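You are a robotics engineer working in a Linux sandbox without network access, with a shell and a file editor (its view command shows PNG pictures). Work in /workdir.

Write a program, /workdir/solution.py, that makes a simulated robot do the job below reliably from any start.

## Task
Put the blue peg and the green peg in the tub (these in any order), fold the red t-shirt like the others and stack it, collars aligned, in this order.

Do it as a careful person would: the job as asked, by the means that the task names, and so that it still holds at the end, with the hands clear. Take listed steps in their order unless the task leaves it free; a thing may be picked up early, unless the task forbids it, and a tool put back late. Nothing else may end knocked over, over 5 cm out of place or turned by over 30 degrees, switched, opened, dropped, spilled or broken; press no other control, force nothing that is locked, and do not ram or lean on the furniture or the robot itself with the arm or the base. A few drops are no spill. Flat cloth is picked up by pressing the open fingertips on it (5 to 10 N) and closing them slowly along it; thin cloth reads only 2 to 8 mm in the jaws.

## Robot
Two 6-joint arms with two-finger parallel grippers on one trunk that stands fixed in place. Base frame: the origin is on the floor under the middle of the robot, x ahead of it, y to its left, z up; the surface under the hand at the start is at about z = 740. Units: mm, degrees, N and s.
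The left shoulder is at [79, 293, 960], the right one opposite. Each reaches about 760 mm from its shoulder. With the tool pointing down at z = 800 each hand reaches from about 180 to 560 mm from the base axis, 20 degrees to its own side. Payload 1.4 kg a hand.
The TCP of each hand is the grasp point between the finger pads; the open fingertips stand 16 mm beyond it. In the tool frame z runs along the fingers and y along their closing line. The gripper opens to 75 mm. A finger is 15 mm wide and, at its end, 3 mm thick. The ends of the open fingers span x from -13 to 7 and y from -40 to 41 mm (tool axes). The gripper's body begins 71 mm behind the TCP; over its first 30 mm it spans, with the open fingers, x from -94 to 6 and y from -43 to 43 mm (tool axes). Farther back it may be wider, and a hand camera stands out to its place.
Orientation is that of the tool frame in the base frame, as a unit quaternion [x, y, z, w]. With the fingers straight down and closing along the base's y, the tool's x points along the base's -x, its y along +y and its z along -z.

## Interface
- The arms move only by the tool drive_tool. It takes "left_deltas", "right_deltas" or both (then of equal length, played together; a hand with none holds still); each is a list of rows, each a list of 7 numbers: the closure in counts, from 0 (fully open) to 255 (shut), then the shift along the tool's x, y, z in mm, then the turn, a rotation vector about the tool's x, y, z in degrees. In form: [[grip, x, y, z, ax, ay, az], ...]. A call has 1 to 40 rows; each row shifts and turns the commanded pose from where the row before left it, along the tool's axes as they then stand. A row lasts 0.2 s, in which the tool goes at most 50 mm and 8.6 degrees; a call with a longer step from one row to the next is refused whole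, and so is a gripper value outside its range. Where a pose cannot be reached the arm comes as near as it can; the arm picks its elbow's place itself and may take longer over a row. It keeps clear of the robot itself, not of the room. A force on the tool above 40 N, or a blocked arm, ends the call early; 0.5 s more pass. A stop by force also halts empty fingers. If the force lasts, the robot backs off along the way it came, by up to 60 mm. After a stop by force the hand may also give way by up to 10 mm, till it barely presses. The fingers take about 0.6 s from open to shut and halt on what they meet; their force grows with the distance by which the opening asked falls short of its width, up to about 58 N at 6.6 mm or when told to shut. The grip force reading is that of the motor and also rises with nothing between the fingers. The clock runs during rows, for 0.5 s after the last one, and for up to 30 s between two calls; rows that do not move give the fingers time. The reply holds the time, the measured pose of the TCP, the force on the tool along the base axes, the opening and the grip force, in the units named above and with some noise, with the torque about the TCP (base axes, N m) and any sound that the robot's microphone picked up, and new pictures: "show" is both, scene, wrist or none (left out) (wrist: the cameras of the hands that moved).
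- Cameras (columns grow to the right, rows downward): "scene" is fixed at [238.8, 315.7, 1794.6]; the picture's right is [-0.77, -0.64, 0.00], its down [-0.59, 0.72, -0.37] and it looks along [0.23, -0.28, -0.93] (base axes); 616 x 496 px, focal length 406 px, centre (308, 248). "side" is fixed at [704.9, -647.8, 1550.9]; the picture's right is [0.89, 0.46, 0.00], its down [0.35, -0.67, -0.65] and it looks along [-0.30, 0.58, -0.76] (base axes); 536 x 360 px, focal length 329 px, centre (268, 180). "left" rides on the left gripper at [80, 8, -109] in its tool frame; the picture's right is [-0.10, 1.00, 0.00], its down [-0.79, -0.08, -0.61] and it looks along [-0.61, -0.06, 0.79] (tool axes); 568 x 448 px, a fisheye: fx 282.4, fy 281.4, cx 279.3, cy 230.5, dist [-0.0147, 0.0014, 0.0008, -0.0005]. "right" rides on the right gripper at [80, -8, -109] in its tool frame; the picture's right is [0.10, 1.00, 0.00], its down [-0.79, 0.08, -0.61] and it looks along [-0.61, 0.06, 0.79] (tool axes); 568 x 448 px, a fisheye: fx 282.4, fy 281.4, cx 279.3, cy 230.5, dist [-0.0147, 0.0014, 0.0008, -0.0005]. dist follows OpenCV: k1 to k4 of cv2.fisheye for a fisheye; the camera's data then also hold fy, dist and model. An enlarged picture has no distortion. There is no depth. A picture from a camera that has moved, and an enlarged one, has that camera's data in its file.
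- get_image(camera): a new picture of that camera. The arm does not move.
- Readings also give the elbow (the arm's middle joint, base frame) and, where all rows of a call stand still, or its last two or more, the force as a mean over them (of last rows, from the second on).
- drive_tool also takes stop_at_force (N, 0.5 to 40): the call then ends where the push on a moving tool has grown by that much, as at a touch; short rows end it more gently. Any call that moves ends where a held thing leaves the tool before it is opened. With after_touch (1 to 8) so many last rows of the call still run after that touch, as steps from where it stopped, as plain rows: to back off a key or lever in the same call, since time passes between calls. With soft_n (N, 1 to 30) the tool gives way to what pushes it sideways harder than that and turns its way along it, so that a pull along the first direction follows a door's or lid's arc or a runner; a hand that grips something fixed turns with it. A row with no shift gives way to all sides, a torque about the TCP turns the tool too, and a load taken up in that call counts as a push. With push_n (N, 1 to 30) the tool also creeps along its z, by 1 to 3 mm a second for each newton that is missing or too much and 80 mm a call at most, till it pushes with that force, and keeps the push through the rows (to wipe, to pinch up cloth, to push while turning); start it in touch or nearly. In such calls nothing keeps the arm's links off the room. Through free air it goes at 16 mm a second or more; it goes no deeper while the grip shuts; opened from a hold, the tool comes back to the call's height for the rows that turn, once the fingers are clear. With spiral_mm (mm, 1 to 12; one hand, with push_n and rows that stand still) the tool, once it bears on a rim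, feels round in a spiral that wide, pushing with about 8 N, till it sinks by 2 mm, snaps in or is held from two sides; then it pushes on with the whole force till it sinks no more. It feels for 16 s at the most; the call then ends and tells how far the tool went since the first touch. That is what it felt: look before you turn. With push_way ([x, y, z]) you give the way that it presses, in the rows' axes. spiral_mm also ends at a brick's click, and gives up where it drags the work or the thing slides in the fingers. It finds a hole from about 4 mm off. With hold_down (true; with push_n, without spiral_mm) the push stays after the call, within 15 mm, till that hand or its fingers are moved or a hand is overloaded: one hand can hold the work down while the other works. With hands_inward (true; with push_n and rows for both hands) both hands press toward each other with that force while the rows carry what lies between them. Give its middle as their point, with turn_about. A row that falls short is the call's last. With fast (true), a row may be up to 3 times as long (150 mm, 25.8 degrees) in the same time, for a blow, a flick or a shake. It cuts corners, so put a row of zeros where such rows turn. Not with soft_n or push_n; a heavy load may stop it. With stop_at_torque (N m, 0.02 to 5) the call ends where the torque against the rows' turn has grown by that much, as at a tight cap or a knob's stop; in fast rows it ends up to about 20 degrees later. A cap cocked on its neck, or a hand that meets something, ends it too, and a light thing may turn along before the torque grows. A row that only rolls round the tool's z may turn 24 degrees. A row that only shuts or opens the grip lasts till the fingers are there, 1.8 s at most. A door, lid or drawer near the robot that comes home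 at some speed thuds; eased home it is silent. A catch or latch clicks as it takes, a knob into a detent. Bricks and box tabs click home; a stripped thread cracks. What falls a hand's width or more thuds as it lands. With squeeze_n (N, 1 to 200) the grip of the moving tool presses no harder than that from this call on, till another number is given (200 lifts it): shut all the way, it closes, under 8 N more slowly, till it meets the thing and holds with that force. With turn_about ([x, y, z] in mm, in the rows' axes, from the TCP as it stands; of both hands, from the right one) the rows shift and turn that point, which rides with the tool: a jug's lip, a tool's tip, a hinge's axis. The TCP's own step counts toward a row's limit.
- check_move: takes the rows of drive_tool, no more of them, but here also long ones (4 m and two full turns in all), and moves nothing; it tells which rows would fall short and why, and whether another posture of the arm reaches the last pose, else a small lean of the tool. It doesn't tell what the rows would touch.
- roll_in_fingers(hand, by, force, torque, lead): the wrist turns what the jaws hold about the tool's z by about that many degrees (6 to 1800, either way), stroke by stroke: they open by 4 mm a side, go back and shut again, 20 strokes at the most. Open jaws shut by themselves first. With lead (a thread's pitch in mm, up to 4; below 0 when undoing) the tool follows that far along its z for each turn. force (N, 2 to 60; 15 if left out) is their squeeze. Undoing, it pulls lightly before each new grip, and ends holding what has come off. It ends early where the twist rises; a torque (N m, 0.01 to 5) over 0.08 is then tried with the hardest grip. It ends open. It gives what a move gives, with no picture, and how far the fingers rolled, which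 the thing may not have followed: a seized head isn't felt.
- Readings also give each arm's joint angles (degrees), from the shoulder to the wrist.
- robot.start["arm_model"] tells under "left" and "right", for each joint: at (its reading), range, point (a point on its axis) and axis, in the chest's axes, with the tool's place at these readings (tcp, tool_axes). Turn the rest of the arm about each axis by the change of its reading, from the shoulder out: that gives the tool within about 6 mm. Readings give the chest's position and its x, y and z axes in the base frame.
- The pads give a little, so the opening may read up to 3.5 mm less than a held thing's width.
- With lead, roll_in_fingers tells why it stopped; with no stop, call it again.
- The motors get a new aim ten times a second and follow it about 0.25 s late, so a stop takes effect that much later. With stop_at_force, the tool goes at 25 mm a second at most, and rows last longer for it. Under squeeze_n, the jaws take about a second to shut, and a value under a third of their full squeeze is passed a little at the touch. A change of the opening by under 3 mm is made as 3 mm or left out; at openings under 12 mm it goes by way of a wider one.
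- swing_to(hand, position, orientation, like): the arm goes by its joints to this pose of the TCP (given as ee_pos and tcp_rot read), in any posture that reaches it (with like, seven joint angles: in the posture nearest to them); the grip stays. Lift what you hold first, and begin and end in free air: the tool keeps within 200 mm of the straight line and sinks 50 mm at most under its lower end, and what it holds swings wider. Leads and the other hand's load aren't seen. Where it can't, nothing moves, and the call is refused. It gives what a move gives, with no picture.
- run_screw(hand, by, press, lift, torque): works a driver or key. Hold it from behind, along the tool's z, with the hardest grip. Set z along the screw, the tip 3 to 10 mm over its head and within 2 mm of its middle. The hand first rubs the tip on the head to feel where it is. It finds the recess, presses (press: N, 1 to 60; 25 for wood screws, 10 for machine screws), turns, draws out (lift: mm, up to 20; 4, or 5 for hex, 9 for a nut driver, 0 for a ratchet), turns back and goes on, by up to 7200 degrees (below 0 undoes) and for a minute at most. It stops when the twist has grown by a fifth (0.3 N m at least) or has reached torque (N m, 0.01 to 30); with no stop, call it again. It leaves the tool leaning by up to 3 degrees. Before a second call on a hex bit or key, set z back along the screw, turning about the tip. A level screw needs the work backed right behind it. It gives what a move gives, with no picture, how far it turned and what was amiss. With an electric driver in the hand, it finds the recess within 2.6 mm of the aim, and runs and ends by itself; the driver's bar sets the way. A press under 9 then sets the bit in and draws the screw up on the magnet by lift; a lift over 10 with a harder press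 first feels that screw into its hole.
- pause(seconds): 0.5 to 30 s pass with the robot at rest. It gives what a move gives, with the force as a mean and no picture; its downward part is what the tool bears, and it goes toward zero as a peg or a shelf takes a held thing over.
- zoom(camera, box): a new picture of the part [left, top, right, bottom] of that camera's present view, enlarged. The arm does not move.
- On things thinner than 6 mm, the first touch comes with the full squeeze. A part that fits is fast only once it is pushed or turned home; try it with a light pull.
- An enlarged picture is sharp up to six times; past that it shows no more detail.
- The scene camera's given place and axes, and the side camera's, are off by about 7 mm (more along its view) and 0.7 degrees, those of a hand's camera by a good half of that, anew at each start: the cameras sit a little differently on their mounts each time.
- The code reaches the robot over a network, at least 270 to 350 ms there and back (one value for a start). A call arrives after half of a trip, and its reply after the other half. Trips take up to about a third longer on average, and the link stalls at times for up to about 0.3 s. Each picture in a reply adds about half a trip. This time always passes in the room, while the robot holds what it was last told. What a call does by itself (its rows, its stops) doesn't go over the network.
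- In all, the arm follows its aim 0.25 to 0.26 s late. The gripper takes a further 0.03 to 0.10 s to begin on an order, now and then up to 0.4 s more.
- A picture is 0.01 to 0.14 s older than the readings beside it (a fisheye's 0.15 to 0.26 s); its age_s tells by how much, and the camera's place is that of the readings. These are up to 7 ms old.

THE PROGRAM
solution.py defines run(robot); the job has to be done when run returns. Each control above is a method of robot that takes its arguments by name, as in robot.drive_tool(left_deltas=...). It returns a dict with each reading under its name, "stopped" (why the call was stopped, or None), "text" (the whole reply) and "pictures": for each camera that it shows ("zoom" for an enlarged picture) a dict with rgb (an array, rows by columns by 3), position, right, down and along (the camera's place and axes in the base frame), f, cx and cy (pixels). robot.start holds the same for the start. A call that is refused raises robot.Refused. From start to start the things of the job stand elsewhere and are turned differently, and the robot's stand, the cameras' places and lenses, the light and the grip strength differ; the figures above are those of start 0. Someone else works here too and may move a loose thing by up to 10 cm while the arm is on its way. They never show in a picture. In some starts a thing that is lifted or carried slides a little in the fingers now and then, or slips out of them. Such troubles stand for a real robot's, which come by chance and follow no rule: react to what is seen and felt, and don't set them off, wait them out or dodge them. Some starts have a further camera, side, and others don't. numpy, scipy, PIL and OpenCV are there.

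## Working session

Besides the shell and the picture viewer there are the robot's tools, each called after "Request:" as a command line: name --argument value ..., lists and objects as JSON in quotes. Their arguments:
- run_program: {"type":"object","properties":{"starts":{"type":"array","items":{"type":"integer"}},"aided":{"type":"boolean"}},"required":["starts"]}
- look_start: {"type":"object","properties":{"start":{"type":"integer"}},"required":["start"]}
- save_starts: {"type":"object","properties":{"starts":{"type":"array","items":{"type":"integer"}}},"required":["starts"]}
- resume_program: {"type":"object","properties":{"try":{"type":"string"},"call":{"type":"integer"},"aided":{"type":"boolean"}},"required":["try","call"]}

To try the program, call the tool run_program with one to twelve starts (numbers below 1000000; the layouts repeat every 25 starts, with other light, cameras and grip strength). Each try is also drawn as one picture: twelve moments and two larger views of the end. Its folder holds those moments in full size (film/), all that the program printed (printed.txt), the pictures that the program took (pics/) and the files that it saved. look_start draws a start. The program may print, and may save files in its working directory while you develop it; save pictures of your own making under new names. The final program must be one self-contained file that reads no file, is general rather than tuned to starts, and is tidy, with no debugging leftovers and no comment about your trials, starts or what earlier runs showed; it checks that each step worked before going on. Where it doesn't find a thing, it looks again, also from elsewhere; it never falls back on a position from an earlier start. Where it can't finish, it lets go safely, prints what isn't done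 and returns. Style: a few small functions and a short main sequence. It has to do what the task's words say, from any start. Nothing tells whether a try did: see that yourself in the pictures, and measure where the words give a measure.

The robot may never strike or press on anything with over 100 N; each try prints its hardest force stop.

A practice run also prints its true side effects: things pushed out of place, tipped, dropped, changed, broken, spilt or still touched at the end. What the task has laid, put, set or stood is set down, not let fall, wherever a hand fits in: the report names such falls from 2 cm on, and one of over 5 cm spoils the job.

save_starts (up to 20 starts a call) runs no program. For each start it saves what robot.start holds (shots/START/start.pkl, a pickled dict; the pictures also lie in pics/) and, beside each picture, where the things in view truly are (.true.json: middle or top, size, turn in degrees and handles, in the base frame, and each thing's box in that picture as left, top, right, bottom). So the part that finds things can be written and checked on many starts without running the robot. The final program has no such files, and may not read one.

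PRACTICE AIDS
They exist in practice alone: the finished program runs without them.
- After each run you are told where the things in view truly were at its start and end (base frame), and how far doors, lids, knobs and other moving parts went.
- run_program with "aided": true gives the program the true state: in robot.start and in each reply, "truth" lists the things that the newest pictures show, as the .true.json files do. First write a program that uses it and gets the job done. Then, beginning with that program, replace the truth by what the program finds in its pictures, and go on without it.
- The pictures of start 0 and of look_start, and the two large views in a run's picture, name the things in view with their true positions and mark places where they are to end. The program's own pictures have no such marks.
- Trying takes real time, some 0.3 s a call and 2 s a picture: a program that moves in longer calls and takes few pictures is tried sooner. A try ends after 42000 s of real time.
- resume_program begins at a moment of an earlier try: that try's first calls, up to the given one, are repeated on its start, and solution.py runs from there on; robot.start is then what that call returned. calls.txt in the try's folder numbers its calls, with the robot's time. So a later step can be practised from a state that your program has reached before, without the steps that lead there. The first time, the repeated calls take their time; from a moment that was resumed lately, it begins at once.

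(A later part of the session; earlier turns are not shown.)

```bash
cd /workdir/dev; cat cloth.py
```

```text
# ---------------------------------------------------------------- folding

COLLAR_X, SHOULDER_GRIP_LEAST_X = 207.0, 237.0
BITE = 42.0


class Shirt:
    """The red t-shirt: its measures when flat, and its frame and outline as last seen."""

    def __init__(self, rig):
        self.outline = red_outline(rig, MIDDLE, 400, CLOTH)
        self.frame, flat = flat_shirt(self.outline)
        u, v = flat[:, 0], np.abs(flat[:, 1])
        self.length = np.median(u[(u > 0.9 * u.max()) & (v < 120)])
        self.half = np.median(v[(u > 0.6 * self.length) & (u < 0.9 * self.length)])
        sleeve = np.c_[u, v][v > self.half + 15]
        self.cuff = sleeve[sleeve[:, 1].argmax()], sleeve[(sleeve @ [1, 0.3]).argmax()]
        say('SHIRT',self.frame.origin,round(self.frame.yaw,1),round(self.length),round(self.half),*self.cuff)

    def half_outline(self, side):
        """The outline in the shirt's frame, with v counted toward this side."""
        return self.frame.local(self.outline) * [1, side]

    def look(self, rig, marks):
        """See the shirt anew, knowing it by those parts of its outline that have kept their shape."""
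        self.outline = red_outline(rig, self.frame.world(self.length / 2, 0), 340, CLOTH + 2)
        self.frame = follow(self.frame, marks, self.outline)
        say('LOOK',self.frame.origin,round(self.frame.yaw,1),*[np.array([int(np.max(self.half_outline(s)[abs(self.half_outline(s)[:,0]-u)<4,1],initial=0)) for u in (35,100,160,220,280,340,400,425)]) for s in (1,-1)])


def red_outline(rig, centre, radius, height):
    rig.park()
    picture = rig.look(centre, radius)
    say_picture(rig,picture,centre,radius,height)
    return on_plane(picture, red_contour(picture), height)


def check_unmoved(picture, outline):
    seen = on_plane(picture, edge_pixels(picture), CLOTH + 2)
    seen = seen[np.linalg.norm(seen - picture["position"][:2], axis=1) < 280]
    say('unmoved',len(seen),len(seen) and round(np.median(cKDTree(outline).query(seen)[0]),1))
    if len(seen) > 100 and np.median(cKDTree(outline).query(seen)[0]) > 25:
        raise Trouble("the red t-shirt is not where it was seen")


def slide_into_reach(rig):
    """Draw the flat shirt along under the fingertips till both its ends can be worked on."""
    for _ in range(2):
        shirt = Shirt(rig)
        off_centre = np.clip(abs(shirt.frame.world(shirt.length, 0)[1]) - 55, 0, 45)
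        pull = COLLAR_X + abs(shirt.frame.yaw) - off_centre / 3 - shirt.frame.origin[0]
        if off_centre / 6 - 12 < pull < 4:
            return shirt
        pull += 6 if pull > 0 else -12
        u, stage = 80 if pull < 0 else shirt.length - 50, {}
        for arm in rig.arms.values():
            place = shirt.frame.world(u, 115 * SIDE[arm.name])
            frame = arm.least_lean([at(place, TABLE + 60), at(place + [pull, 0], TABLE + 30)], 0)
            stage[arm] = jaws_at(place, np.zeros(2), frame, 50.0, CLOTH)
            rig.approach(arm, place)
        rig.together(raised(stage, 55))
        errors = rig.touch_down(stage)
        rig.move({arm: [dict(tip=key["tip"] + [pull, 0, errors[arm]], press=P['spress'], step=7), dict(rows=1),
                        dict(tip=key["tip"] + [pull, 0, 30], press=0.0, step=15)] for arm, key in stage.items()})
        rig.retreat(*stage)
    return Shirt(rig)


def jaws_at(inner, outward, frame, gap, floor, **more):
    """One fingertip on the floor at inner, the other one outward of it."""
    return dict(tip=at(inner + outward * gap / 2, floor + 7 * abs(frame[2, 0])), frame=frame, gap=gap, **more)


def raised(stage, height):
    return {arm: dict(key, tip=key["tip"] + height * UP) for arm, key in stage.items()}


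def pinch_edges(rig, shirt, edges, depth=BITE, spare=20):
    """Gather edges (arm: place, outward direction, tool axes) against the inner fingers. Gives the depth."""
    def stage(gap, **more):
        return {arm: jaws_at(edge - bite * outward, outward, frame, gap, floors[arm], **more)
                for arm, (edge, outward, frame) in edges.items()}

    for arm, (edge, _, _) in edges.items():
        rig.approach(arm, edge)
    for more, thickness in ((0, 1.75), (6, 1.4), (12, 1.0)):
        bite, gap, floors = depth + more, depth + more + spare, dict.fromkeys(edges, TABLE + 2)
        pictures = rig.together(raised(stage(gap), 55), dict.fromkeys(edges, {}), show="wrist")["pictures"]
        for arm in edges:
            check_unmoved(mounted(pictures[arm.name], arm, arm.reading, arm.q), shirt.outline)
        floors = {arm: TABLE + 2 + error for arm, error in rig.touch_down(stage(gap)).items()}
        rig.together(*[stage(gap * share, press=2.0) for share in np.linspace(7 / 8, 0, 8)],
                     stage(SHUT, rows=2), stage(SHUT, press=0.0))
        if all(arm.width > thickness for arm in edges):
            return bite
        say('MISSED')
        rig.move({arm: [dict(gap=30.0, rows=2), dict(tip=arm.goal["tip"] + 30 * UP)] for arm in edges})
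    raise Trouble("the cloth would not be pinched")


def turn_over(rig, arm, end, frame, rise, wipe):
    """Carry a pinched edge along an arc, let it go and stroke it flat."""
    start, keys = arm.goal, []
    for share in np.linspace(0.1, 1, 10):
        key = blend(start, dict(start, tip=end, frame=frame), (1 - np.cos(np.pi * share)) / 2)
        keys.append(dict(key, tip=key["tip"] + UP * rise * np.sin(np.pi * share), step=25))
    rig.move({arm: keys})
    let_go(rig, {arm: wipe})


def let_go(rig, wipes):
    routes = {}
    for arm, wipe in wipes.items():
        end = arm.goal["tip"] + wipe
        back = unit(arm.base - end[:2])
        routes[arm] = [dict(gap=26.0, rows=2), dict(rows=2), dict(tip=end, step=12),
                       dict(tip=end + at(10 * back, 25), step=15), dict(tip=end + at(30 * back, 55))]
    rig.move(routes)
    rig.retreat(*wipes)


def nearer_arm(rig, *places):
    return min(rig.arms.values(), key=lambda arm: max(np.linalg.norm(place - arm.base) for place in places))


def fold_hem(rig, shirt, side, crease):
    """Turn the lower part of one side in."""
    outline = shirt.half_outline(side)
    outline = outline[outline[:, 0] > 0.55 * shirt.length]
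    corner = outline[(outline @ [0.6, 1.0]).argmax()]

    def edge_point(distance):
        ring = outline[np.abs(np.linalg.norm(outline - corner, axis=1) - distance) < 4]
        return ring[(ring @ [-1, 0.3]).argmax()]

    yaw = shirt.frame.yaw + side * np.clip(0.6 * bearing(edge_point(15) - edge_point(65)), -5, 20)
    edge, outward = shirt.frame.world(*edge_point(P['back']) * [1, side]), along(yaw + 90 * side)
    end = at(shirt.frame.world(shirt.length - P['back'], (2 * crease - shirt.half + BITE - P['more']) * side), CLOTH + 12)
    wipe = at(P['wipe'] * along(shirt.frame.yaw - side * P['wdir']), P['wrise'])
    arm = nearer_arm(rig, edge, (end + wipe)[:2])
    first = arm.least_lean([at(edge - BITE * outward, CLOTH), at(edge, CLOTH + 50)], yaw)
    last = arm.least_lean([end + wipe, end + 40 * UP], shirt.frame.yaw - 10 * side,
                          least=int(np.degrees(np.arccos(-first[2, 2]))))
    say('hem',arm.name,first[:,2],last[:,2])
    pinch_edges(rig, shirt, {arm: (edge, outward, first)})
    turn_over(rig, arm, end, last, P['rise'], wipe)


def fold_sleeve(rig, shirt, side, crease):
    """Lay a sleeve over onto the back, which turns the upper part of that side in."""
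    arm, outline = rig.left if side > 0 else rig.right, shirt.half_outline(side)
    upper, lower = shirt.cuff
    middle, turn = upper + P['share'] * (lower - upper), bearing(lower - upper)
    edge = shirt.frame.world(*(middle + outline[outline[:, 1].argmax()] - upper) * [1, side])
    before, after = shirt.frame.yaw + side * turn, shirt.frame.yaw - side * turn
    bite = pinch_edges(rig, shirt, {arm: (edge, along(before + 90 * side), attitude(before))}, P['sbite'])
    u, v = middle - bite * along(turn + 90)
    higher, short = (0, P['short1']) if shirt.half_outline(-side)[:, 1].max() > shirt.half else (P['up2'], P['short2'])
    end = at(shirt.frame.world(u - higher, (2 * crease - v + short) * side), CLOTH + 14)
    wipe = at(P['swipe'] * along(after - 90 * side), 4)
    last = arm.least_lean([end + 70 * UP, end + wipe], after, bearing(end[:2] - arm.base))
    turn_over(rig, arm, end, last, 0.85 * (v - crease), wipe)


def fold_side(rig, shirt, side, crease):
    """Fold one side in along the line v = crease."""
    marks = shirt.frame.local(shirt.outline)[shirt.half_outline(side)[:, 1] < 55][::2]
    for _ in range(6):
        u, v = shirt.half_outline(side).T
        try:
            if v[u > 0.8 * shirt.length].max() > crease + 30:
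                fold_hem(rig, shirt, side, crease)
            elif v.max() > crease + 70:
                fold_sleeve(rig, shirt, side, crease)
            else:
                return
        except Trouble as trouble:
            let_go_safely(rig, trouble)
        shirt.look(rig, marks)
    raise Trouble("a side of the red t-shirt is not folded in")


def shoulder_axes(arm, frame, pitch, roll=0.0, toe=0.0):
    return attitude(frame.yaw - (90 + toe) * SIDE[arm.name], pitch, roll * SIDE[arm.name])


def shoulder_hold(frame, grips, u, height, pitch, roll=0.0):
    stage = {}
    for arm, grip in grips.items():
        tip = at(frame.world(*(grip + [u, P['spread'] * SIDE[arm.name]])), TABLE + height)
        choices = [shoulder_axes(arm, frame, pitch + more, roll) for more in range(0, 22, 3)]
        stage[arm] = dict(tip=tip, frame=next((axes for axes in choices if arm.reaches(tip, axes, elbow=24)), choices[-1]), step=25)
    return stage


def grip_shoulders(rig, shirt):
    """Pinch both shoulders of the strip. Gives a frame midway between the grips, and their places in it."""
    for margin in (P['margin'], 12, 9):
        edges = {}
        for arm in rig.arms.values():
            u, v = shirt.half_outline(SIDE[arm.name]).T
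            widest = v[(u > 35) & (u < 60)].max()
            across = np.clip(widest - margin, min(70, widest - 9), P['across'])
            edges[arm] = np.array([u[np.abs(v - across) < 4].min(), across * SIDE[arm.name]])
            rig.approach(arm, shirt.frame.world(100, 230 * SIDE[arm.name]))
        say('shoulders',np.array(list(edges.values())).ravel())
        u, v = np.mean(list(edges.values()), axis=0)
        frame, grips = Frame(shirt.frame.world(u, v), shirt.frame.yaw), {arm: edges[arm] - [u, v] for arm in edges}
        depth = P['cbite']
        room = min(frame.world(*grip)[0] for grip in grips.values()) - SHOULDER_GRIP_LEAST_X
        spare = np.clip(2 * room + depth, -6, 14)
        say('depth',round(depth),round(spare))
        try:
            rig.together(shoulder_hold(frame, grips, 45, 100, 24))
            bite = pinch_edges(rig, shirt, {arm: (frame.world(*grip), -along(frame.yaw - P['toe'] * SIDE[arm.name]),
                                                  shoulder_axes(arm, frame, 24, toe=P['toe'])) for arm, grip in grips.items()}, depth, spare)
            frame = Frame(frame.world(bite, 0), frame.yaw)
            rig.together(shoulder_hold(frame, grips, 0, 60, 24))
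            if all(arm.width > 0.8 for arm in grips):
                return frame, grips, shirt.length - u - bite
            rig.together(shoulder_hold(frame, grips, -bite / 2, 20, 24))
            raise Trouble("a shoulder slipped out of the jaws")
        except Trouble as trouble:
            let_go_safely(rig, trouble)
            shirt.look(rig, shirt.frame.local(shirt.outline)[::2])
    raise Trouble("the shoulders of the red t-shirt would not be pinched")


def find_hem(rig, frame, expected):
    """The middle of the strip's hem in this frame, as far as the hands leave it in view."""
    picture = rig.look(frame.world(*expected), 200)
    u, v = (frame.local(on_plane(picture, red_contour(picture), CLOTH)) - expected).T
    end = np.max(u[np.abs(v) < 50], initial=-99)
    v = v[np.abs(u - end) < 25]
    say('hem seen',expected,round(end),len(v) and (round(v.min()),round(v.max())))
    if abs(end) > 30:
        return expected
    return expected + [end, (v.min() + v.max()) / 2 if np.ptp(v) > 145 else 0.0]


def fold_collar(rig, shirt):
    """Lift the strip by its shoulders and lay its upper half over the lower one."""
    frame, grips, hanging = grip_shoulders(rig, shirt)
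    rig.together(shoulder_hold(frame, grips, -10, P['h'], 30))
    u, v = frame.local(shirt.outline).T
    v = v[u > u.max() - 40]
    hem, half = find_hem(rig, frame, np.array([hanging - 0.66 * P['h'], (v.min() + v.max()) / 2])), shirt.length / 2
    crease = Frame(frame.world(hem[0] - half, 0), frame.yaw + bearing([half, hem[1]]))
    radius, way = hanging - half + P['over'], []
    for angle in np.linspace(0.2, np.pi / 2, 7):
        way.append(shoulder_hold(crease, grips, radius * np.sin(angle), 30 + (radius - 22) * np.cos(angle),
                                 30 - 4 * angle, P['croll'] * angle / 1.57))
    rig.together(*way)
    let_go(rig, dict.fromkeys(grips, np.zeros(3)))
    return Frame(crease.world(half / 2, 0), crease.yaw)


# ---------------------------------------------------------------- stacking

PILE_TOP = TABLE + 42
HAND_CAMERA, CAMERA_LEAST_X, CAMERA_LEAST_Z = np.array([80.0, 0.0, -109.0]), 190.0, 895.0
SCOOP_TILT, SCOOP_GAP = 66, 50.0
PAT_LEAST_X = 240.0


def squared(outline, yaw):
    """Middle frame and size of a roughly rectangular outline, headed near yaw."""
    hull = cv2.approxPolyDP(cv2.convexHull(outline.astype(np.float32)), 2, True)[:, 0]
    edges = (np.roll(hull, 1, 0) - hull) @ [1, 1j]
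    turn = np.degrees(np.angle(np.sum(np.abs(edges) ** 2 * np.exp(4j * np.angle(edges))))) / 4
    return boxed(outline, yaw + wrap(turn - yaw, 90))


def yellow_outline(picture, centre=np.array([330.0, 0.0]), radius=650):
    rgb, places = top_view(picture, centre, radius, PILE_TOP - 8, 2.0)
    glare = np.maximum(0, rgb[..., 0] / 500 - 0.4)
    strength = (yellowness(dict(rgb=rgb)) + glare) * (rgb.max(2) > 45) * (np.abs(places[..., 0] - 350) < 230)
    level = (cv2.blur(strength, (45, 45)).max() + np.median(strength[strength > 0])) / 2
    found = contours(cv2.morphologyEx((strength > level).astype(np.uint8), cv2.MORPH_OPEN, np.ones((3, 3))))
    if found and area(found[0]) * 4 > 10000:
        return places[tuple(found[0].astype(int).T[::-1])]
    return None


def view_from_above(rig, place):
    arm, tip = rig.right, at(place, 990)
    rig.approach(arm, place)
    frame = arm.least_lean([tip], -90, bearing(place - arm.base))
    picture = rig.peek(arm, dict(tip=tip, frame=frame, gap=OPEN))
    rig.park(arm)
    return picture


def find_pile(rig):
    """Frame at the middle of the top folded shirt, headed toward its collar, and its size."""
    place = centroid(rig.find(yellow_outline, "the pile"))
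    outline = yellow_outline(view_from_above(rig, place), place, 260)
    if outline is None:
        raise Trouble("the pile is not where it was seen")
    pile, size = max((squared(outline, yaw) for yaw in (0, 90)), key=lambda box: box[1][0])
    u, v = pile.local(outline).T
    if (np.abs(v) + u).max() > (np.abs(v) - u).max() + 4:
        pile = Frame(pile.origin, wrap(pile.yaw + 180))
    say('PILE hand',pile.origin,round(pile.yaw,1),size,round(mirror_axis(outline).yaw,1),round((np.abs(v) + u).max() - (np.abs(v) - u).max()))
    seen = yellow_outline(rig.look(pile.origin, 220), pile.origin, 200)
    if seen is not None:
        pile = Frame(follow(pile, pile.local(outline), seen).origin, pile.yaw)
    say('PILE',pile.origin)
    return pile, size + 8


def side_hold(arm, packet, u, v, splay, floor, tilt, gap=SHUT, back=0.0, rear=0.0, **more):
    """Fingers pointing in from the packet's side, the lower one at (u, v) on the floor, or back from there."""
    outward, angle, spread = packet.yaw + 90 * SIDE[arm.name] + splay, np.radians(tilt), max(gap, 10) / 2
    place = packet.world(u, v * SIDE[arm.name]) + along(outward) * (back / np.cos(np.radians(splay)) - spread * np.cos(angle))
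    frame = spin(at(along(outward), 0) * np.radians(rear * SIDE[arm.name])) @ leaning(wrap(outward + 90, 180), outward + 180, tilt)
    return dict(tip=at(place, floor + (3 + spread) * np.sin(angle)), gap=gap, frame=frame, **more)


def plan_landing(rig, pile, v):
    """Where the left hand holds the packet, where it lets go, and where the right hand then draws it."""
    arm = rig.left

    def cost(choice):
        return np.sum(((np.array(choice) - [P['g'], 0, 0, 0]) / [8, 6, 22, 30]) ** 2)

    for u, ahead, aside, splay in sorted(product(range(P['g'], 110, 5), range(0, 30, 5), range(0, 110, 8),
                                                 range(-40, 50, 5)), key=cost):
        goal = Frame(pile.world(ahead, 0), pile.yaw)
        target = Frame(goal.world(aside * (115 - u) / 70, aside), pile.yaw)
        low, high = (side_hold(arm, target, u, v, splay, PILE_TOP + height, P['ltilt'], rear=rear)
                     for height, rear in ((8, 0), (P['low'], P['rear'])))
        if within_reach(arm, low, high):
            say('PLAN',u,ahead,aside,splay)
            return u, splay, target, goal
    raise Trouble("the left hand cannot reach the pile")


def within_reach(arm, *keys):
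    def clear(key):
        tcp, axes = arm.chain(arm.inverse(key["tip"], key["frame"])[0])[:2]
        x, _, z = tcp + axes @ HAND_CAMERA
        return x > CAMERA_LEAST_X or z > CAMERA_LEAST_Z

    return all(arm.reaches(key["tip"], key["frame"], elbow=24) and clear(key) for key in keys)


def scoop_splay(arm, packet, u, v, wanted):
    """The direction nearest to the wanted one from which a hand gets under the packet."""
    for splay in sorted(range(-25, 30, 5), key=lambda splay: abs(splay - wanted)):
        if within_reach(arm, *(side_hold(arm, packet, u, v, splay, TABLE + height, SCOOP_TILT, SCOOP_GAP, back)
                               for height, back in ((0, 0), (0, 60), (90, 60)))):
            return splay
    raise Trouble(f"the {arm.name} hand cannot get under the folded t-shirt")


def scoop_up(rig, hold):
    """Slide the lower fingers under the packet's sides and shut the jaws."""
    def stage(height, back, gap=SCOOP_GAP, **more):
        return {arm: hold(arm, floors[arm] + height, SCOOP_TILT, gap=gap, back=back, **more) for arm in floors}

    floors, outside = dict.fromkeys(rig.arms.values(), TABLE), P['depth'] + 24
    for arm, key in stage(0, outside + 120).items():
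        rig.approach(arm, key["tip"][:2] + [50, 0])
    rig.together(stage(90, outside))
    floors = {arm: TABLE + error for arm, error in rig.touch_down(stage(0, outside)).items()}
    rig.together(stage(10, outside, press=0.0), stage(1, outside - 4, step=4), stage(1, 0, step=7), stage(1, 0))
    rig.together(stage(1, 0, SHUT, rows=6), stage(1, 0, SHUT, rows=3), squeeze_n=25)
    check_packet_held(rig)


def check_packet_held(rig):
    if min(arm.width for arm in rig.arms.values()) < 2:
        raise Trouble("the folded t-shirt is not in both hands")


def lay_off(rig, arm, hold):
    """Open a side hold, and draw the fingers out sideways."""
    opened = hold(gap=26.0, rows=3)
    rig.move({arm: [hold(step=6), opened, dict(rows=2),
                    dict(tip=opened["tip"] + [0, 52 * SIDE[arm.name], 10], step=10)]}, squeeze_n=200)


def stack(rig, packet, width, pile):
    """Carry the packet in both hands, and lay it on the pile backward, which draws its hanging collar end out."""
    left, right, v = rig.left, rig.right, width / 2 - P['depth']
    u, splay, target, goal = plan_landing(rig, pile, v)
    first = {left: scoop_splay(left, packet, u, v, splay), right: scoop_splay(right, packet, u, v, P['rsplay'])}
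    say('PLAN first',*first.values())

    def holds(frame, floor, sag, share=1.0, rear=0.0, stretch=0.0, **more):
        def right_hold(tilt, out=0):
            return side_hold(right, frame, u, v - 2 * sag + out, first[right] + (P['rsplay'] - first[right]) * share,
                             floor, tilt, rear=rear * P['rshare'] * tilt / 50, **more)

        tilt = next((tilt for tilt in range(int(58 - 8 * share), 0, -3)
                     if within_reach(right, right_hold(tilt), right_hold(tilt, 55 * (sag < 2)))), 0)
        return {right: right_hold(tilt),
                left: side_hold(left, frame, u, v, first[left] + (splay - first[left]) * share + 15 * stretch, floor,
                                SCOOP_TILT + (P['ltilt'] - SCOOP_TILT) * share + 10 * stretch, rear=rear, **more)}

    def between(a, b, share):
        return Frame(a.origin + (b.origin - a.origin) * share, a.yaw + (b.yaw - a.yaw) * share)

    high, rear, sag = PILE_TOP + P['H'] - u, P['rear'], P['sag']
    overs = ((Frame(target.world(ahead, aside), target.yaw), stretch)
             for ahead in range(int(P['sweep'] - u - pile.local(target.origin)[0]), 0, -10)
             for aside in range(0, ahead + 30, 10) for stretch in (0, 0.5, 1))
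    over, stretch = next(((frame, stretch) for frame, stretch in overs if within_reach(
        left, side_hold(left, frame, u, v, splay + 15 * stretch, high, P['ltilt'] + 10 * stretch, rear=rear))), (target, 0))
    say('PLAN over',target.local(over.origin),stretch)
    scoop_up(rig, lambda arm, *more, **named: side_hold(arm, packet, u, v, first[arm], *more, **named))
    rig.together(holds(Frame(packet.world(0, -sag), packet.yaw), high - 45, sag, 0, step=12),
                 *[holds(between(packet, over, share), high, sag, share, rear * share, stretch * share ** 3, step=25)
                   for share in (0.25, 0.5, 0.75, 1)])
    check_packet_held(rig)
    rig.together(holds(between(over, target, 0.1), high - 25, sag, rear=rear, stretch=stretch, step=12),
                 holds(between(over, target, 0.75), PILE_TOP + P['low'] + 5, sag, rear=rear, stretch=stretch / 2, step=10),
                 holds(target, PILE_TOP + P['low'], sag, rear=rear, step=10),
                 holds(target, PILE_TOP + 22, P['loose'], rear=rear / 3, step=6))
    for arm, frame in ((left, target), (right, goal)):
        lift = P['lift'] * np.linalg.norm(frame.origin - target.origin)
        rig.move({arm: [holds(between(target, frame, share), PILE_TOP + 20 + height, P['loose'], step=6)[arm]
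                        for share, height in ((0.2, lift), (0.85, lift), (1, 0))]})
        floor = PILE_TOP + 8 + arm.shortfall()[2]
        lay_off(rig, arm, lambda **more: holds(frame, floor, P['loose'], **more)[arm])
    rig.retreat(left, right)


def find_packet(rig, expected):
    """Frame at the middle of the folded shirt's crease, its length, and its width where it is to be held."""
    outline = red_outline(rig, expected.origin, 240, TABLE + 14)
    box, size = squared(outline, expected.yaw)
    u, v = box.local(outline).T
    crease = np.percentile(u[(u < 0) & (np.abs(v) < 60)], 30)
    beside = np.abs(u - crease - 80) < 45
    left, right = np.median(v[beside & (v > 0)]), np.median(v[beside & (v < 0)])
    say('PACKET',box.origin,round(box.yaw,1),size,'fill',round(area(outline)/size.prod(),2),'sides',round(left),round(right)); dump(rig,'packet')
    return Frame(box.world(crease, (left + right) / 2), box.yaw), u.max() - crease, left - right


def brush_collar(rig, packet, length):
    """Stroke a collar end that has flopped back forward again."""
    start, end = (at(packet.world(u, 0), TABLE + P['brush']) for u in (length - 105, length + 45))
    arm = nearer_arm(rig, start[:2], end[:2])
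    frame = arm.least_lean([start, end, end + 50 * UP], packet.yaw)
    rig.approach(arm, start[:2])
    rig.move({arm: [dict(tip=start + 60 * UP, frame=frame, gap=OPEN), dict(tip=start, step=12), dict(tip=end, step=10),
                    dict(tip=end + 50 * UP, step=15)]})
    rig.retreat(arm)


def pat_flat(rig, pile):
    """Press the air out of the top shirt with the open fingertips."""
    arm = rig.right
    rig.approach(arm, pile.origin)
    for u, v in ((25, 42), (25, -42), (-30, -42), (-30, 42), (-85, 42), (-85, -42)):
        place = np.maximum(pile.world(u, v), [PAT_LEAST_X, -np.inf])
        stage = {arm: dict(tip=at(place, PILE_TOP + 12), frame=attitude(pile.yaw), gap=56.0, press=0.0)}
        rig.together(raised(stage, 50))
        rig.touch_down(stage)
        rig.together(raised(stage, 50), step=12)
    rig.retreat(arm)


def check_stacked(rig, pile, size):
    picture = view_from_above(rig, pile.origin)
    outline = on_plane(picture, red_contour(picture), PILE_TOP + 18)
    say_picture(rig,picture,pile.origin,200,PILE_TOP+18)
    local = pile.local(outline)
    say('RESULT',local.min(0)+size/2,local.max(0)-size/2,round(squared(outline,pile.yaw)[0].yaw-pile.yaw,1))
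    if np.abs(np.r_[local.min(0) + size / 2, local.max(0) - size / 2]).max() > 25:
        raise Trouble("the red t-shirt does not lie square on the pile")


def fold_shirt(rig):
    """Fold the shirt as wide as those on the pile. Gives a frame at the middle of the packet."""
    _, size = find_pile(rig)
    shirt = slide_into_reach(rig)
    first = -1 if shirt.frame.world(shirt.length, 0)[1] > 0 else 1
    for side in (first, -first):
        fold_side(rig, shirt, side, size[1] / 2)
    truth(rig,'strip')
    return fold_collar(rig, shirt)


def stack_shirt(rig, folded):
    """Move the folded shirt from its place on the table onto the pile."""
    for _ in range(3):
        pile, size = find_pile(rig); truth(rig,'packet')
        packet, length, width = find_packet(rig, folded)
        if length < size[0] - 12:
            say('BRUSH'); os.rename('packet.png','packet0.png')
            brush_collar(rig, packet, length); truth(rig,'packet')
            folded = Frame(centroid(red_outline(rig, folded.origin, 400, CLOTH)), folded.yaw)
            packet, length, width = find_packet(rig, folded)
        if np.abs([length, width] - size).max() > 55:
            raise Trouble("the red t-shirt is not folded neatly")
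        try:
            stack(rig, packet, width, Frame(pile.world(P['ahead'] - max(length, size[0] - 4) / 2, P['side']), pile.yaw))
        except Trouble as trouble:
            let_go_safely(rig, trouble)
        folded = Frame(centroid(red_outline(rig, (folded.origin + pile.origin) / 2, 450, CLOTH)), folded.yaw)
        if np.linalg.norm(folded.origin - pile.origin) < 100:
            truth(rig,'final')
            pat_flat(rig, pile)
            return check_stacked(rig, pile, size)
    raise Trouble("the red t-shirt is not on the pile")


def fold_and_stack(rig):
    stack_shirt(rig, fold_shirt(rig))
```

```bash
cd /workdir/dev; cat s2.sh; ./s2.sh 027 2>&1 | cut -c1-260 | head -150
```

```text
#!/bin/bash
cd /workdir/runs; L=$(ls | tail -1 | cut -c1-3); for d in $(ls -d ${1:-$L}_* | sort -t t -k3 -n); do echo "== ${d#*start} $(head -1 $d/log.txt | cut -c9- | tr -d "' {}") $(grep LOOK $d/log.txt | tail -1 | cut -d']' -f3-)"; grep -E "TROUBLE|PEGFAIL|Trouble:|Error|MISSED|BRUSH|PACKET|TRUTH packet|RESULT${2:+|$2}" $d/log.txt | sed 's/^\[[ 0-9]*\]//; s/ hem (.*//; s/mid ([^)]*)//; s/TRUTH packet//' | cut -c1-105 | tr '\n' '|'; grep "TRUTH final" $d/log.txt | tail -1 | cut -c21-140 | sed 's/hem.*slv/slv/'; done
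== 225 brush:24  -1.2 [93 88 84 83 81 76 73 71] [94 93 94 93 91 87 81 78]
 MISSED|  top 36.0  neck (121 2 2)| PACKET [435.9  -6.6] -1.8 [242.8 192.1] fill 0.92 sides 93 -92| RESULT [-8.4 -4.4] [-5.3  2.6] 2.7|top 32.0 mid (-13 -13 12) neck (102 -6 1) slv (55 8 7) (29 76 2) 
== 226 brush:30  3.0 [90 92 90 91 90 87 85 83] [98 89 84 79 79 73 68 64]
  top 39.0  neck (111 5 2)| PACKET [409.2 -39.4] 3.3 [238.3 189.7] fill 0.89 sides 91 -92| RESULT [ 2.  -5.2] [-0.6  9.3] 0.4|top 33.0 mid (-3 -8 11) neck (109 -12 1) slv (51 22 10) (40 -46 14) 
== 227 brush:24  11.7 [97 91 87 83 81 78 74 72] [ 85  90  93  96  98 101 101 101]
  top 38.0  neck (114 25 2)| PACKET [416.9 -23.6] 13.7 [238.  199.2] fill 0.89 sides 97 -99| RESULT [-10.4 -10.6] [-5.8  7.1] 1.6|top 31.0 mid (-5 -1 11) neck (116 3 -3) slv (49 23 21) (42 87 11) 
== 228 brush:30  4.3 [86 89 90 91 90 85 78 76] [94 90 86 84 85 84 86 86]
  top 42.0  neck (111 0 3)| PACKET [409.7 -33.7] 3.0 [226.6 197.1] fill 0.89 sides 96 -96| RESULT [ 3.5 -7.9] [-1.6  7. ] -0.4|top 32.0 mid (-5 -5 12) neck (107 -11 1) slv (36 -67 9) (41 64 11) 
== 229 brush:24  4.6 [104  96  86  81  79  76  74  72] [91 90 90 90 83 74 61 57]
  top 53.0  neck (106 13 2)| PACKET [383.2  92. ] 8.3 [230.3 217.5] fill 0.82 sides 87 -98| RESULT [ -2.9 -11.7] [-5.1 -5.1] 2.5|top 40.0 mid (0 -7 12) neck (105 -6 1) slv (62 13 10) (81 55 14) 
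== 230 brush:30  2.9 [94 91 85 83 82 80 75 73] [86 92 90 85 76 66 62 58]
  top 36.0  neck (116 6 2)| PACKET [390.1  93. ] 3.5 [236.1 193.4] fill 0.9 sides 92 -95| RESULT [-0.2  3.4] [-7.3 13.6] -0.5|top 39.0 mid (-14 0 13) neck (93 -4 1) slv (48 2 12) (38 80 9) 
== 231 brush:24  1.2 [98 92 84 80 82 80 81 80] [85 89 90 91 84 78 73 69]
  top 36.0  neck (120 2 2)| PACKET [418.9  20.1] 1.2 [241.4 185.4] fill 0.91 sides 91 -91| RESULT [-4.3 -3.1] [-4.1 16.9] 9.1|top 36.0 mid (-14 3 13) neck (103 13 1) slv (-7 32 29) (42 66 7) 
== 232 brush:30  5.5 [96 92 86 82 80 80 78 77] [86 93 95 96 97 97 93 92]
  top 45.0  neck (115 0 2)| PACKET [410.4  40.9] 0.6 [237.8 194.5] fill 0.88 sides 94 -94| RESULT [-2.1 -5.4] [1.3 5.3] -1.1|top 33.0 mid (-8 0 12) neck (108 4 7) slv (60 15 7) (57 67 13) 
== 233 brush:24  3.0 [98 93 83 76 78 79 81 80] [77 83 89 92 92 90 84 82]
  top 68.0  neck (42 3 40)| PACKET [407.8  -6.4] -2.0 [209.1 198. ] fill 0.86 sides 97 -96| BRUSH|  top 45.0  neck (108 -54 2)| PACKET [494.6  -3.5] -26.6 [237.6 200.7] fill 0.88 sides 98 -96| RESULT [  3.6 -14.3] [13.8 29. ] -11.5|<run_path>.Trouble: the red 
== 234 brush:30  -1.2 [99 91 80 78 77 72 70 68] [92 89 95 94 94 90 88 86]
  top 58.0  neck (39 1 40)| PACKET [391.2  12.5] -3.3 [196.  195.6] fill 0.88 sides 93 -93| BRUSH|  top 40.0  neck (112 5 2)| PACKET [411.   16.1] 1.6 [239.6 193.4] fill 0.87 sides 92 -95| RESULT [ -3.4 -10.8] [-2.9 17.6] 0.7|top 31.0 mid (-10 0 11) neck (93 5
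== 235 brush:24  6.4 [94 88 82 78 75 70 67 64] [88 92 93 93 90 83 74 72]
  top 39.0  neck (112 13 2)| PACKET [418.5  -0.7] 8.3 [229.4 184.7] fill 0.92 sides 90 -91| RESULT [5.  1.5] [2.4 6.1] 2.0|top 31.0 mid (-7 -3 12) neck (106 -4 1) slv (41 14 21) (21 85 4) 
== 236 brush:30  1.7 [96 92 82 74 79 81 85 85] [84 92 94 94 88 80 67 62]
  top 54.0  neck (121 7 2)| PACKET [436.5  16.8] 1.4 [246.2 187.4] fill 0.89 sides 91 -93| RESULT [-8.2 -8.5] [-2.8 -2.9] -0.4|top 36.0 mid (-5 -16 12) neck (114 -21 1) slv (35 15 27) (40 -19 10) 
```

```bash
cd /workdir/runs; ls 027_start230; cat 027_start230/printed.txt | tail -20; tail -42 027_start230/log.txt | cut -c1-200
```

```text
calls.txt
film
film.png
final.png
lag.txt
log.txt
o00.png
o01.png
o02.png
o03.png
o04.png
o05.png
o07.png
packet.png
pics
printed.txt
solution.py
state_cal.txt
state_final.txt
state_o00.txt
state_o01.txt
state_o02.txt
state_o03.txt
state_o04.txt
state_o05.txt
state_o07.txt
state_packet.txt
[ 2793] PLAN over [100.   0.] 0
[ 2811]  337.9 scoop_up l goal [356.1 196.9 855.6] off [-0.6  1.3  0.7] rot [-0.3  0.2  0.1] F [-5.4 -2.4  0.7] w 50.3 
[ 2811]  337.9 scoop_up r goal [331.4 -20.5 855.6] off [-0.9 -1.   0.6] rot [-0.   0.   0.3] F [-0.2 -0.6  2.9] w 48.8 
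[ 2815]  340.1 touch_down l goal [356.1 196.9 765.6] off [ 2.4  1.8 -0.5] rot [-0.3 -0.3  0.6] F [-3.4  0.7  8.9] w 49.9 
[ 2815]  340.1 touch_down r goal [331.4 -20.5 765.6] off [-0.3  0.1 -2.4] rot [ 0.8 -0.2  0.5] F [-2.8 -4.9 11.5] w 48.4 
[ 2861]  344.0 scoop_up l goal [343.5 135.  766.1] off [2.2 5.2 1. ] rot [-0.3 -0.6 -1. ] F [ 4.4  4.6 -2.5] w 49.9 
[ 2861]  344.0 scoop_up r goal [356.1  42.1 764.2] off [1.8 1.4 5.4] rot [-0.7 -0.2  0. ] F [-1.7 -1.6  3.5] w 48.8 
[ 2956]  346.8 scoop_up l goal [345.2 142.9 747.8] off [ 3.9 -2.9  5.6] rot [ 1.2 -0.6  0.6] F [-2.9 -2.8  3.8] w 6.2 
[ 2956]  346.8 scoop_up r goal [353.1  34.5 745.9] off [3.2 4.6 6.2] rot [-1.2 -0.3 -1.2] F [-0.8  0.9  4.1] w 5.9 
[ 3370]  354.3 stack r goal [ 333.7 -384.   941.9] off [4.5 6.  2.4] rot [-1.5 -0.3 -0.3] F [-3.4  5.8 -1.9] w 5.5 
[ 3370]  354.3 stack l goal [ 334.8 -280.4  944.7] off [-0.1 -0.8 -0.8] rot [ 0.1 -0.4  0.9] F [-7.5  6.9  0.4] w 6.2 
[ 3697]  359.4 stack r goal [ 233.3 -383.7  810.1] off [-1.3  6.3  3.7] rot [-1.1  1.2  1.2] F [ 3.6 -1.9 -2.5] w 5.5 
[ 3697]  359.4 stack l goal [ 234.8 -277.4  811.7] off [-0.3 -1.1 -0.2] rot [ 0.3  0.3 -0.8] F [ 3.6 -6.3 -3.7] w 6.2 
[ 3810]  361.0 stack l goal [ 234.8 -277.4  809.7] off [ 0.3 -1.4  0. ] rot [ 0.4  0.1 -0.4] F [ 3.8 -6.6 -3.6] w 6.2 
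[ 4010]  364.7 lay_off l goal [ 234.2 -227.5  815.4] off [-1.2  0.5 -5.4] rot [-0.3  0.2  0.1] F [ 2.2 -4.7 -4.1] w 26.1 
[ 4074]  366.2 stack r goal [ 228.6 -391.3  807.9] off [-1.4  3.   2.8] rot [-1.1  0.3  0.8] F [-0.2 -2.8 -1.9] w 5.5 
[ 4226]  370.0 lay_off r goal [ 231.7 -437.2  807.1] off [ 1.3 -1.7  1.3] rot [ 0.5 -0.9 -0.7] F [-0.6  4.4  1.1] w 25.7 
[ 4276]  371.3 retreat l goal [ 234.2 -227.5  885. ] off [ 1.4 -1.   3.7] rot [ 0.9 -0.1  0.7] F [ 2.4 -4.1 -2.2] w 26.1 
[ 4276]  371.3 retreat r goal [ 231.7 -437.2  885. ] off [ 3.3 -4.7  1.8] rot [ 0.9 -1.1 -1.1] F [ 0.8  0.4 -2.2] w 25.7 
[ 4442] TRUTH final top 41.0 mid (-16 0 15) neck (92 -4 1) hem (57 13 5) (45 0 8) slv (47 2 10) (37 80 8) 
[ 4575]  379.5 pat_flat r goal [ 293.3 -295.1  844. ] off [-8.5  0.7  1.1] rot [-0.5  1.9  0. ] F [ 4.5  0.5 -1. ] w 55.8 
[ 4662]  381.6 touch_down r goal [ 293.3 -295.1  794. ] off [-3.7 -0.2 -0.7] rot [-0.1  0.6  0.4] F [-0.1 -0.9  5.3] w 55.8 
[ 4750]  383.4 pat_flat r goal [ 293.3 -295.1  844. ] off [ 2.5 -0.4 -1.4] rot [-0.1 -0.6  0.4] F [-0.2 -1.1 -3.7] w 55.8 
[ 4793]  384.9 pat_flat r goal [ 290.7 -379.   844. ] off [1.3 1.9 2.2] rot [ 0.3 -0.1  1. ] F [-3.8  1.6 -1.3] w 55.8 
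[ 4864]  386.9 touch_down r goal [ 290.7 -379.   794. ] off [-2.1 -0.2 -1.9] rot [ 0.1  0.4 -0.7] F [0.2 1.3 4.9] w 55.8 
[ 4913]  388.8 pat_flat r goal [ 290.7 -379.   844. ] off [0.8 0.4 0.9] rot [ 0.3 -0.4  0.5] F [ 0.3  0.4 -2.8] w 55.8 
[ 4943]  390.0 pat_flat r goal [ 240.  -377.4  844. ] off [-0.8  1.6  1.3] rot [ 0.2 -0.2  0.2] F [ 3.2 -0.1  0.3] w 55.8 
[ 5003]  392.0 touch_down r goal [ 240.  -377.4  794. ] off [-3.2  1.3 -1.9] rot [-0.2  0.4 -0.5] F [-0.1  0.9  4.9] w 55.8 
[ 5048]  393.9 pat_flat r goal [ 240.  -377.4  844. ] off [ 1.7 -0.5 -0. ] rot [ 0.2 -0.6  0. ] F [ 1.2  0.8 -3.1] w 55.8 
[ 5073]  395.3 pat_flat r goal [ 240.  -293.4  844. ] off [-2.   0.4  1.3] rot [-0.3  0.  -1.3] F [ 3.5  0.3 -0.1] w 55.8 
[ 5119]  397.4 touch_down r goal [ 240.  -293.4  794. ] off [-4.2  1.4 -1. ] rot [-0.1  0.7  0.4] F [0.1 0.2 5. ] w 55.8 
[ 5156]  399.2 pat_flat r goal [ 240.  -293.4  844. ] off [ 1.9  1.4 -0.2] rot [-0.2 -0.6 -0.4] F [ 0.2  0.4 -3.5] w 55.8 
[ 5173]  400.3 pat_flat r goal [ 240.  -291.8  844. ] off [-1.7 -0.1  0.4] rot [-0.1  0.2 -0.1] F [-0.1 -0.3 -2.8] w 55.8 
[ 5213]  402.3 touch_down r goal [ 240.  -291.8  794. ] off [-4.   1.2 -1.8] rot [-0.1  0.6  0.3] F [-0.5 -0.7  6.1] w 55.8 
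[ 5244]  404.1 pat_flat r goal [ 240.  -291.8  844. ] off [ 1.6  0.6 -0. ] rot [-0.2 -0.8 -0.3] F [ 0.4  0.5 -2.6] w 55.8 
[ 5266]  405.6 pat_flat r goal [ 240.  -375.7  844. ] off [-1.4  3.2  0.1] rot [-0.   0.6  1.3] F [-3.8  1.  -0.2] w 55.8 
[ 5304]  407.6 touch_down r goal [ 240.  -375.7  794. ] off [-1.8 -0.1 -2. ] rot [ 0.   0.4 -0.4] F [0.6 0.4 3.7] w 55.8 
[ 5337]  409.5 pat_flat r goal [ 240.  -375.7  844. ] off [ 1.7 -0.2 -0.4] rot [ 0.2 -0.6  0.1] F [ 1.1  1.  -2.9] w 55.8 
[ 5355]  410.5 retreat r goal [ 240.  -375.7  885. ] off [ 9.  -2.2  4.9] rot [ 0.9 -2.9  0.1] F [ 1.4  0.6 -0.8] w 55.8 
[ 5507]  417.9 view_from_above r goal [ 267.  -336.3  990. ] off [-1.5  0.5  0.4] rot [ 0.1  0.1 -0.1] F [ 1.9 -0.7 -0.1] w 74.9 
[ 5549] RESULT [-0.2  3.4] [-7.3 13.6] -0.5
[ 5557] TRUTH final top 39.0 mid (-14 0 13) neck (93 -4 1) hem (58 13 5) (46 0 9) slv (48 2 12) (38 80 9) 
```

```bash
cd /workdir/runs; grep -E "PILE|PLAN" 027_start230/log.txt; ls 027_start230/film; for d in 02[3-7]_start*; do echo $d $(grep -E "PILE  ?\[" $d/log.txt | tail -1 | cut -c9-) $(grep "PLAN [0-9]" $d/log.txt | tail -1| cut -c9-) $(grep RESULT $d/log.txt | cut -c9-); done | awk '{print}' | sort -k3 | head -70
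```

```text
[  784] PILE hand [ 268.7 -324. ] -1.6 [219.8 178.4] -2.0 -5
[  785] PILE [ 267.2 -336.5]
[ 2788] PILE hand [ 267.4 -324.1] -1.7 [218.1 178.1] -2.0 -8
[ 2790] PILE [ 267.  -336.3]
[ 2793] PLAN 75 0 8 -15
[ 2793] PLAN first -15 -25
[ 2793] PLAN over [100.   0.] 0
00_0s.png
01_24s.png
02_46s.png
03_74s.png
04_104s.png
05_132s.png
06_171s.png
07_215s.png
08_269s.png
09_320s.png
10_376s.png
11_420s.png
024_start151 PILE [ 261.3 -422.4] PLAN 75 0 8 -20 RESULT [-13.9 -3.4] [5. 9.7] 4.6
025_start176 PILE [ 261.6 -420.5] PLAN 80 0 0 -20 RESULT [-21.8 3.1] [ 0.7 10.5] 0.8
027_start226 PILE [ 262.4 -429.4] PLAN 75 0 16 -20 RESULT [ 2. -5.2] [-0.6 9.3] 0.4
023_start126 PILE [ 263.2 -422.7] PLAN 70 0 8 -25 RESULT [-24.5 -13.5] [-3.9 18.8] 6.1
026_start201 PILE [ 265.8 -430.4] PLAN 80 0 8 -20 RESULT [-30.8 -7.1] [-6.3 12.7] -0.4
027_start230 PILE [ 267. -336.3] PLAN 75 0 8 -15 RESULT [-0.2 3.4] [-7.3 13.6] -0.5
024_start155 PILE [ 271.8 -334.9] PLAN 75 0 0 -10 RESULT [25.4 4.2] [ 7.9 10.3] 0.5
025_start180 PILE [ 272.4 -336.2] PLAN 75 0 8 -15 RESULT [-10.6 4.1] [7.4 7.1] -1.7
026_start205 PILE [ 273.9 -336.3] PLAN 75 0 8 -15 RESULT [-7.6 3.3] [ 0.4 10.1] 0.1
026_start204 PILE [ 274.7 -357.3]
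023_start130 PILE [ 275.5 -337.9] PLAN 60 0 8 -20 RESULT [-25.8 -4.2] [-6.1 -1.7] 1.4
027_start229 PILE [ 275.5 -352.4] PLAN 75 0 0 -30 RESULT [ -2.9 -11.7] [-5.1 -5.1] 2.5
023_start129 PILE [ 276.8 -355.1] PLAN 70 0 8 -30 RESULT [-20.6 -8. ] [-10. -3.6] -0.6
025_start187 PILE [ 278.3 -493.1] PLAN 75 0 80 -40 RESULT [ 6.8 -4.4] [ 3.3 17. ] -1.3
024_start154 PILE [ 278.5 -351.2] PLAN 75 0 0 -25 RESULT [ 7.5 -7. ] [-3.3 -2.7] -4.2
025_start179 PILE [ 280.6 -352.4] PLAN 75 0 0 -30 RESULT [ -7.9 -10.7] [-5.7 3.9] -3.6
023_start137 PILE [ 282.5 -495.3] PLAN 70 10 72 -35 RESULT [ 20.4 -10.4] [5.9 5.6] -0.3
024_start162 PILE [ 282.8 -492.7] PLAN 75 5 72 -40 RESULT [ 9.7 -5.6] [16.1 20.6] 7.6
026_start212 PILE [ 284.8 -496.4] PLAN 75 5 72 -35 RESULT [-2.5 -7.7] [-0.9 10.1] -1.3
023_start133 PILE [ 285.5 -444.5] PLAN 70 5 24 -25 RESULT [9.8 5.5] [8.5 4.9] 1.2
025_start183 PILE [ 287.2 -444.9] PLAN 75 0 24 -25 RESULT [13.4 0.4] [11.6 6.2] -2.1
024_start158 PILE [ 288.7 -445.1] PLAN 75 0 8 -20 RESULT [31.3 0.7] [12.4 19.1] -2.2
026_start208 PILE [ 288.8 -452.7]
027_start233 PILE [ 291.6 -444.1] PLAN 75 0 16 -25 RESULT [ 3.6 -14.3] [13.8 29. ] -11.5
023_start127 PILE [ 292.8 -397.8] PLAN 60 0 8 -15 RESULT [-5.2 -9.9] [-0.3 12.7] 6.3
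025_start177 PILE [ 294.5 -389. ] PLAN 75 0 0 -10 RESULT [ -5.3 -14.2] [ 2.8 12.8] 0.2
026_start202 PILE [ 297.8 -393.5] PLAN 75 0 0 -10 RESULT [ 2.1 -17.4] [-32.4 -4.9] 0.2
024_start152 PILE [ 297.9 -393.8] PLAN 75 0 0 -10 RESULT [ -6.2 -15.5] [-4.5 -2.4] 1.1
027_start227 PILE [ 299.5 -395.4] PLAN 75 0 0 -10 RESULT [-10.4 -10.6] [-5.8 7.1] 1.6
023_start132 PILE [ 311.1 -396.1] PLAN 70 0 0 -5 RESULT [-8.6 -1.1] [ 3.3 18.4] -1.8
025_start184 PILE [ 312. -450.3] PLAN 75 0 0 5 RESULT [-30.8 -3. ] [-14. 15.] -10.1
024_start159 PILE [ 312.8 -452.7] PLAN 75 0 0 5 RESULT [-5.7 0.1] [-12.5 12.4] 3.2
027_start234 PILE [ 314.2 -450.1] PLAN 75 0 0 0 RESULT [ -3.4 -10.8] [-2.9 17.6] 0.7
024_start157 PILE [ 316.2 -397.8] PLAN 75 0 0 0 RESULT [-1.4 -9.9] [4.6 8.8] 1.2
026_start209 PILE [ 316.5 -455.4] PLAN 75 0 0 5 RESULT [ 2.6 -12.9] [ 1.7 18.1] 2.1
027_start232 PILE [ 317.3 -393.1] PLAN 75 0 0 0 RESULT [-2.1 -5.4] [1.3 5.3] -1.1
025_start182 PILE [ 319.8 -391.3] PLAN 75 0 0 0 RESULT [ 2.8 -7.7] [0.3 8.7] -1.7
026_start207 PILE [ 320.4 -391.2] PLAN 75 0 0 0 RESULT [ -4.4 -16.6] [ 8.4 18.9] -0.9
024_start150 PILE [ 320.8 -404.4] PLAN 75 0 0 0 RESULT [ 7.1 -2.6] [2.2 7.7] -2.0
023_start136 PILE [ 322. -393.5] PLAN 80 0 8 -10 RESULT [-4.9 -6. ] [ 0.7 12.6] 1.5
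026_start200 PILE [ 322.6 -410.5] PLAN 75 0 0 0 RESULT [4.9 3.9] [ 6.2 12.4] -2.6
023_start125 PILE [ 324.4 -409.1] PLAN 70 0 0 0 RESULT [ 4.1 -10.8] [2.9 1.6] 0.5
027_start225 PILE [ 325.2 -413.8] PLAN 75 0 0 0 RESULT [-8.4 -4.4] [-5.3 2.6] 2.7
025_start175 PILE [ 326.3 -409.8] PLAN 75 0 0 0 RESULT [6.1 1.7] [-16.9 -0.2] 6.0
026_start210 PILE [ 327.5 -432. ] PLAN 75 0 0 0 RESULT [7.3 0.8] [ 5.7 18.7] 1.6
027_start236 PILE [ 330.4 -399.2] PLAN 75 0 0 -10 RESULT [-8.2 -8.5] [-2.8 -2.9] -0.4
027_start235 PILE [ 333.7 -437.3] PLAN 75 0 0 0 RESULT [5. 1.5] [2.4 6.1] 2.0
023_start135 PILE [ 336.6 -434.3] PLAN 60 0 0 -5 RESULT [ 1.2 -0.5] [-0.5 11.9] 1.6
024_start160 PILE [ 337.6 -429.6] PLAN 75 0 0 0 RESULT [ 1.3 -3.8] [-0.6 -5.4] -2.7
025_start185 PILE [ 338.1 -434.5] PLAN 75 0 0 0 RESULT [ 7.3 -10. ] [4.3 6.2] 1.0
024_start156 PILE [ 340.1 -460.4] PLAN 75 0 0 35 RESULT [18.9 2.5] [ 7.4 27.3] 9.4
026_start206 PILE [ 346.8 -467.9] PLAN 75 0 0 30 RESULT [-4.3 -3. ] [-12.3 22.7] 4.2
023_start131 PILE [ 347. -466.6] PLAN 70 0 0 30 RESULT [-3.7 0.8] [-3.2 20.2] 6.5
025_start181 PILE [ 348.3 -464.6] PLAN 75 0 8 30 RESULT [-8.5 3.4] [-12.9 14.2] 7.4
027_start231 PILE [ 348.4 -464.1] PLAN 75 0 8 30 RESULT [-4.3 -3.1] [-4.1 16.9] 9.1
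026_start203 PILE [ 348.9 -390.2] PLAN 75 0 0 -10 RESULT [13. -7.7] [6.4 3.7] 1.2
025_start178 PILE [ 349.8 -393.5] PLAN 75 0 0 -10 RESULT [0.9 4.1] [ 0.1 15.5] -2.9
024_start153 PILE [ 351. -388.7] PLAN 75 0 0 -10 RESULT [-1.6 3. ] [ 7.7 15.4] -0.6
027_start228 PILE [ 353. -391.9] PLAN 75 0 0 -10 RESULT [ 3.5 -7.9] [-1.6 7. ] -0.4
023_start128 PILE [ 353.9 -389.7] PLAN 80 0 0 -5 RESULT [1.6 1.8] [3.2 6.6] -1.2
```

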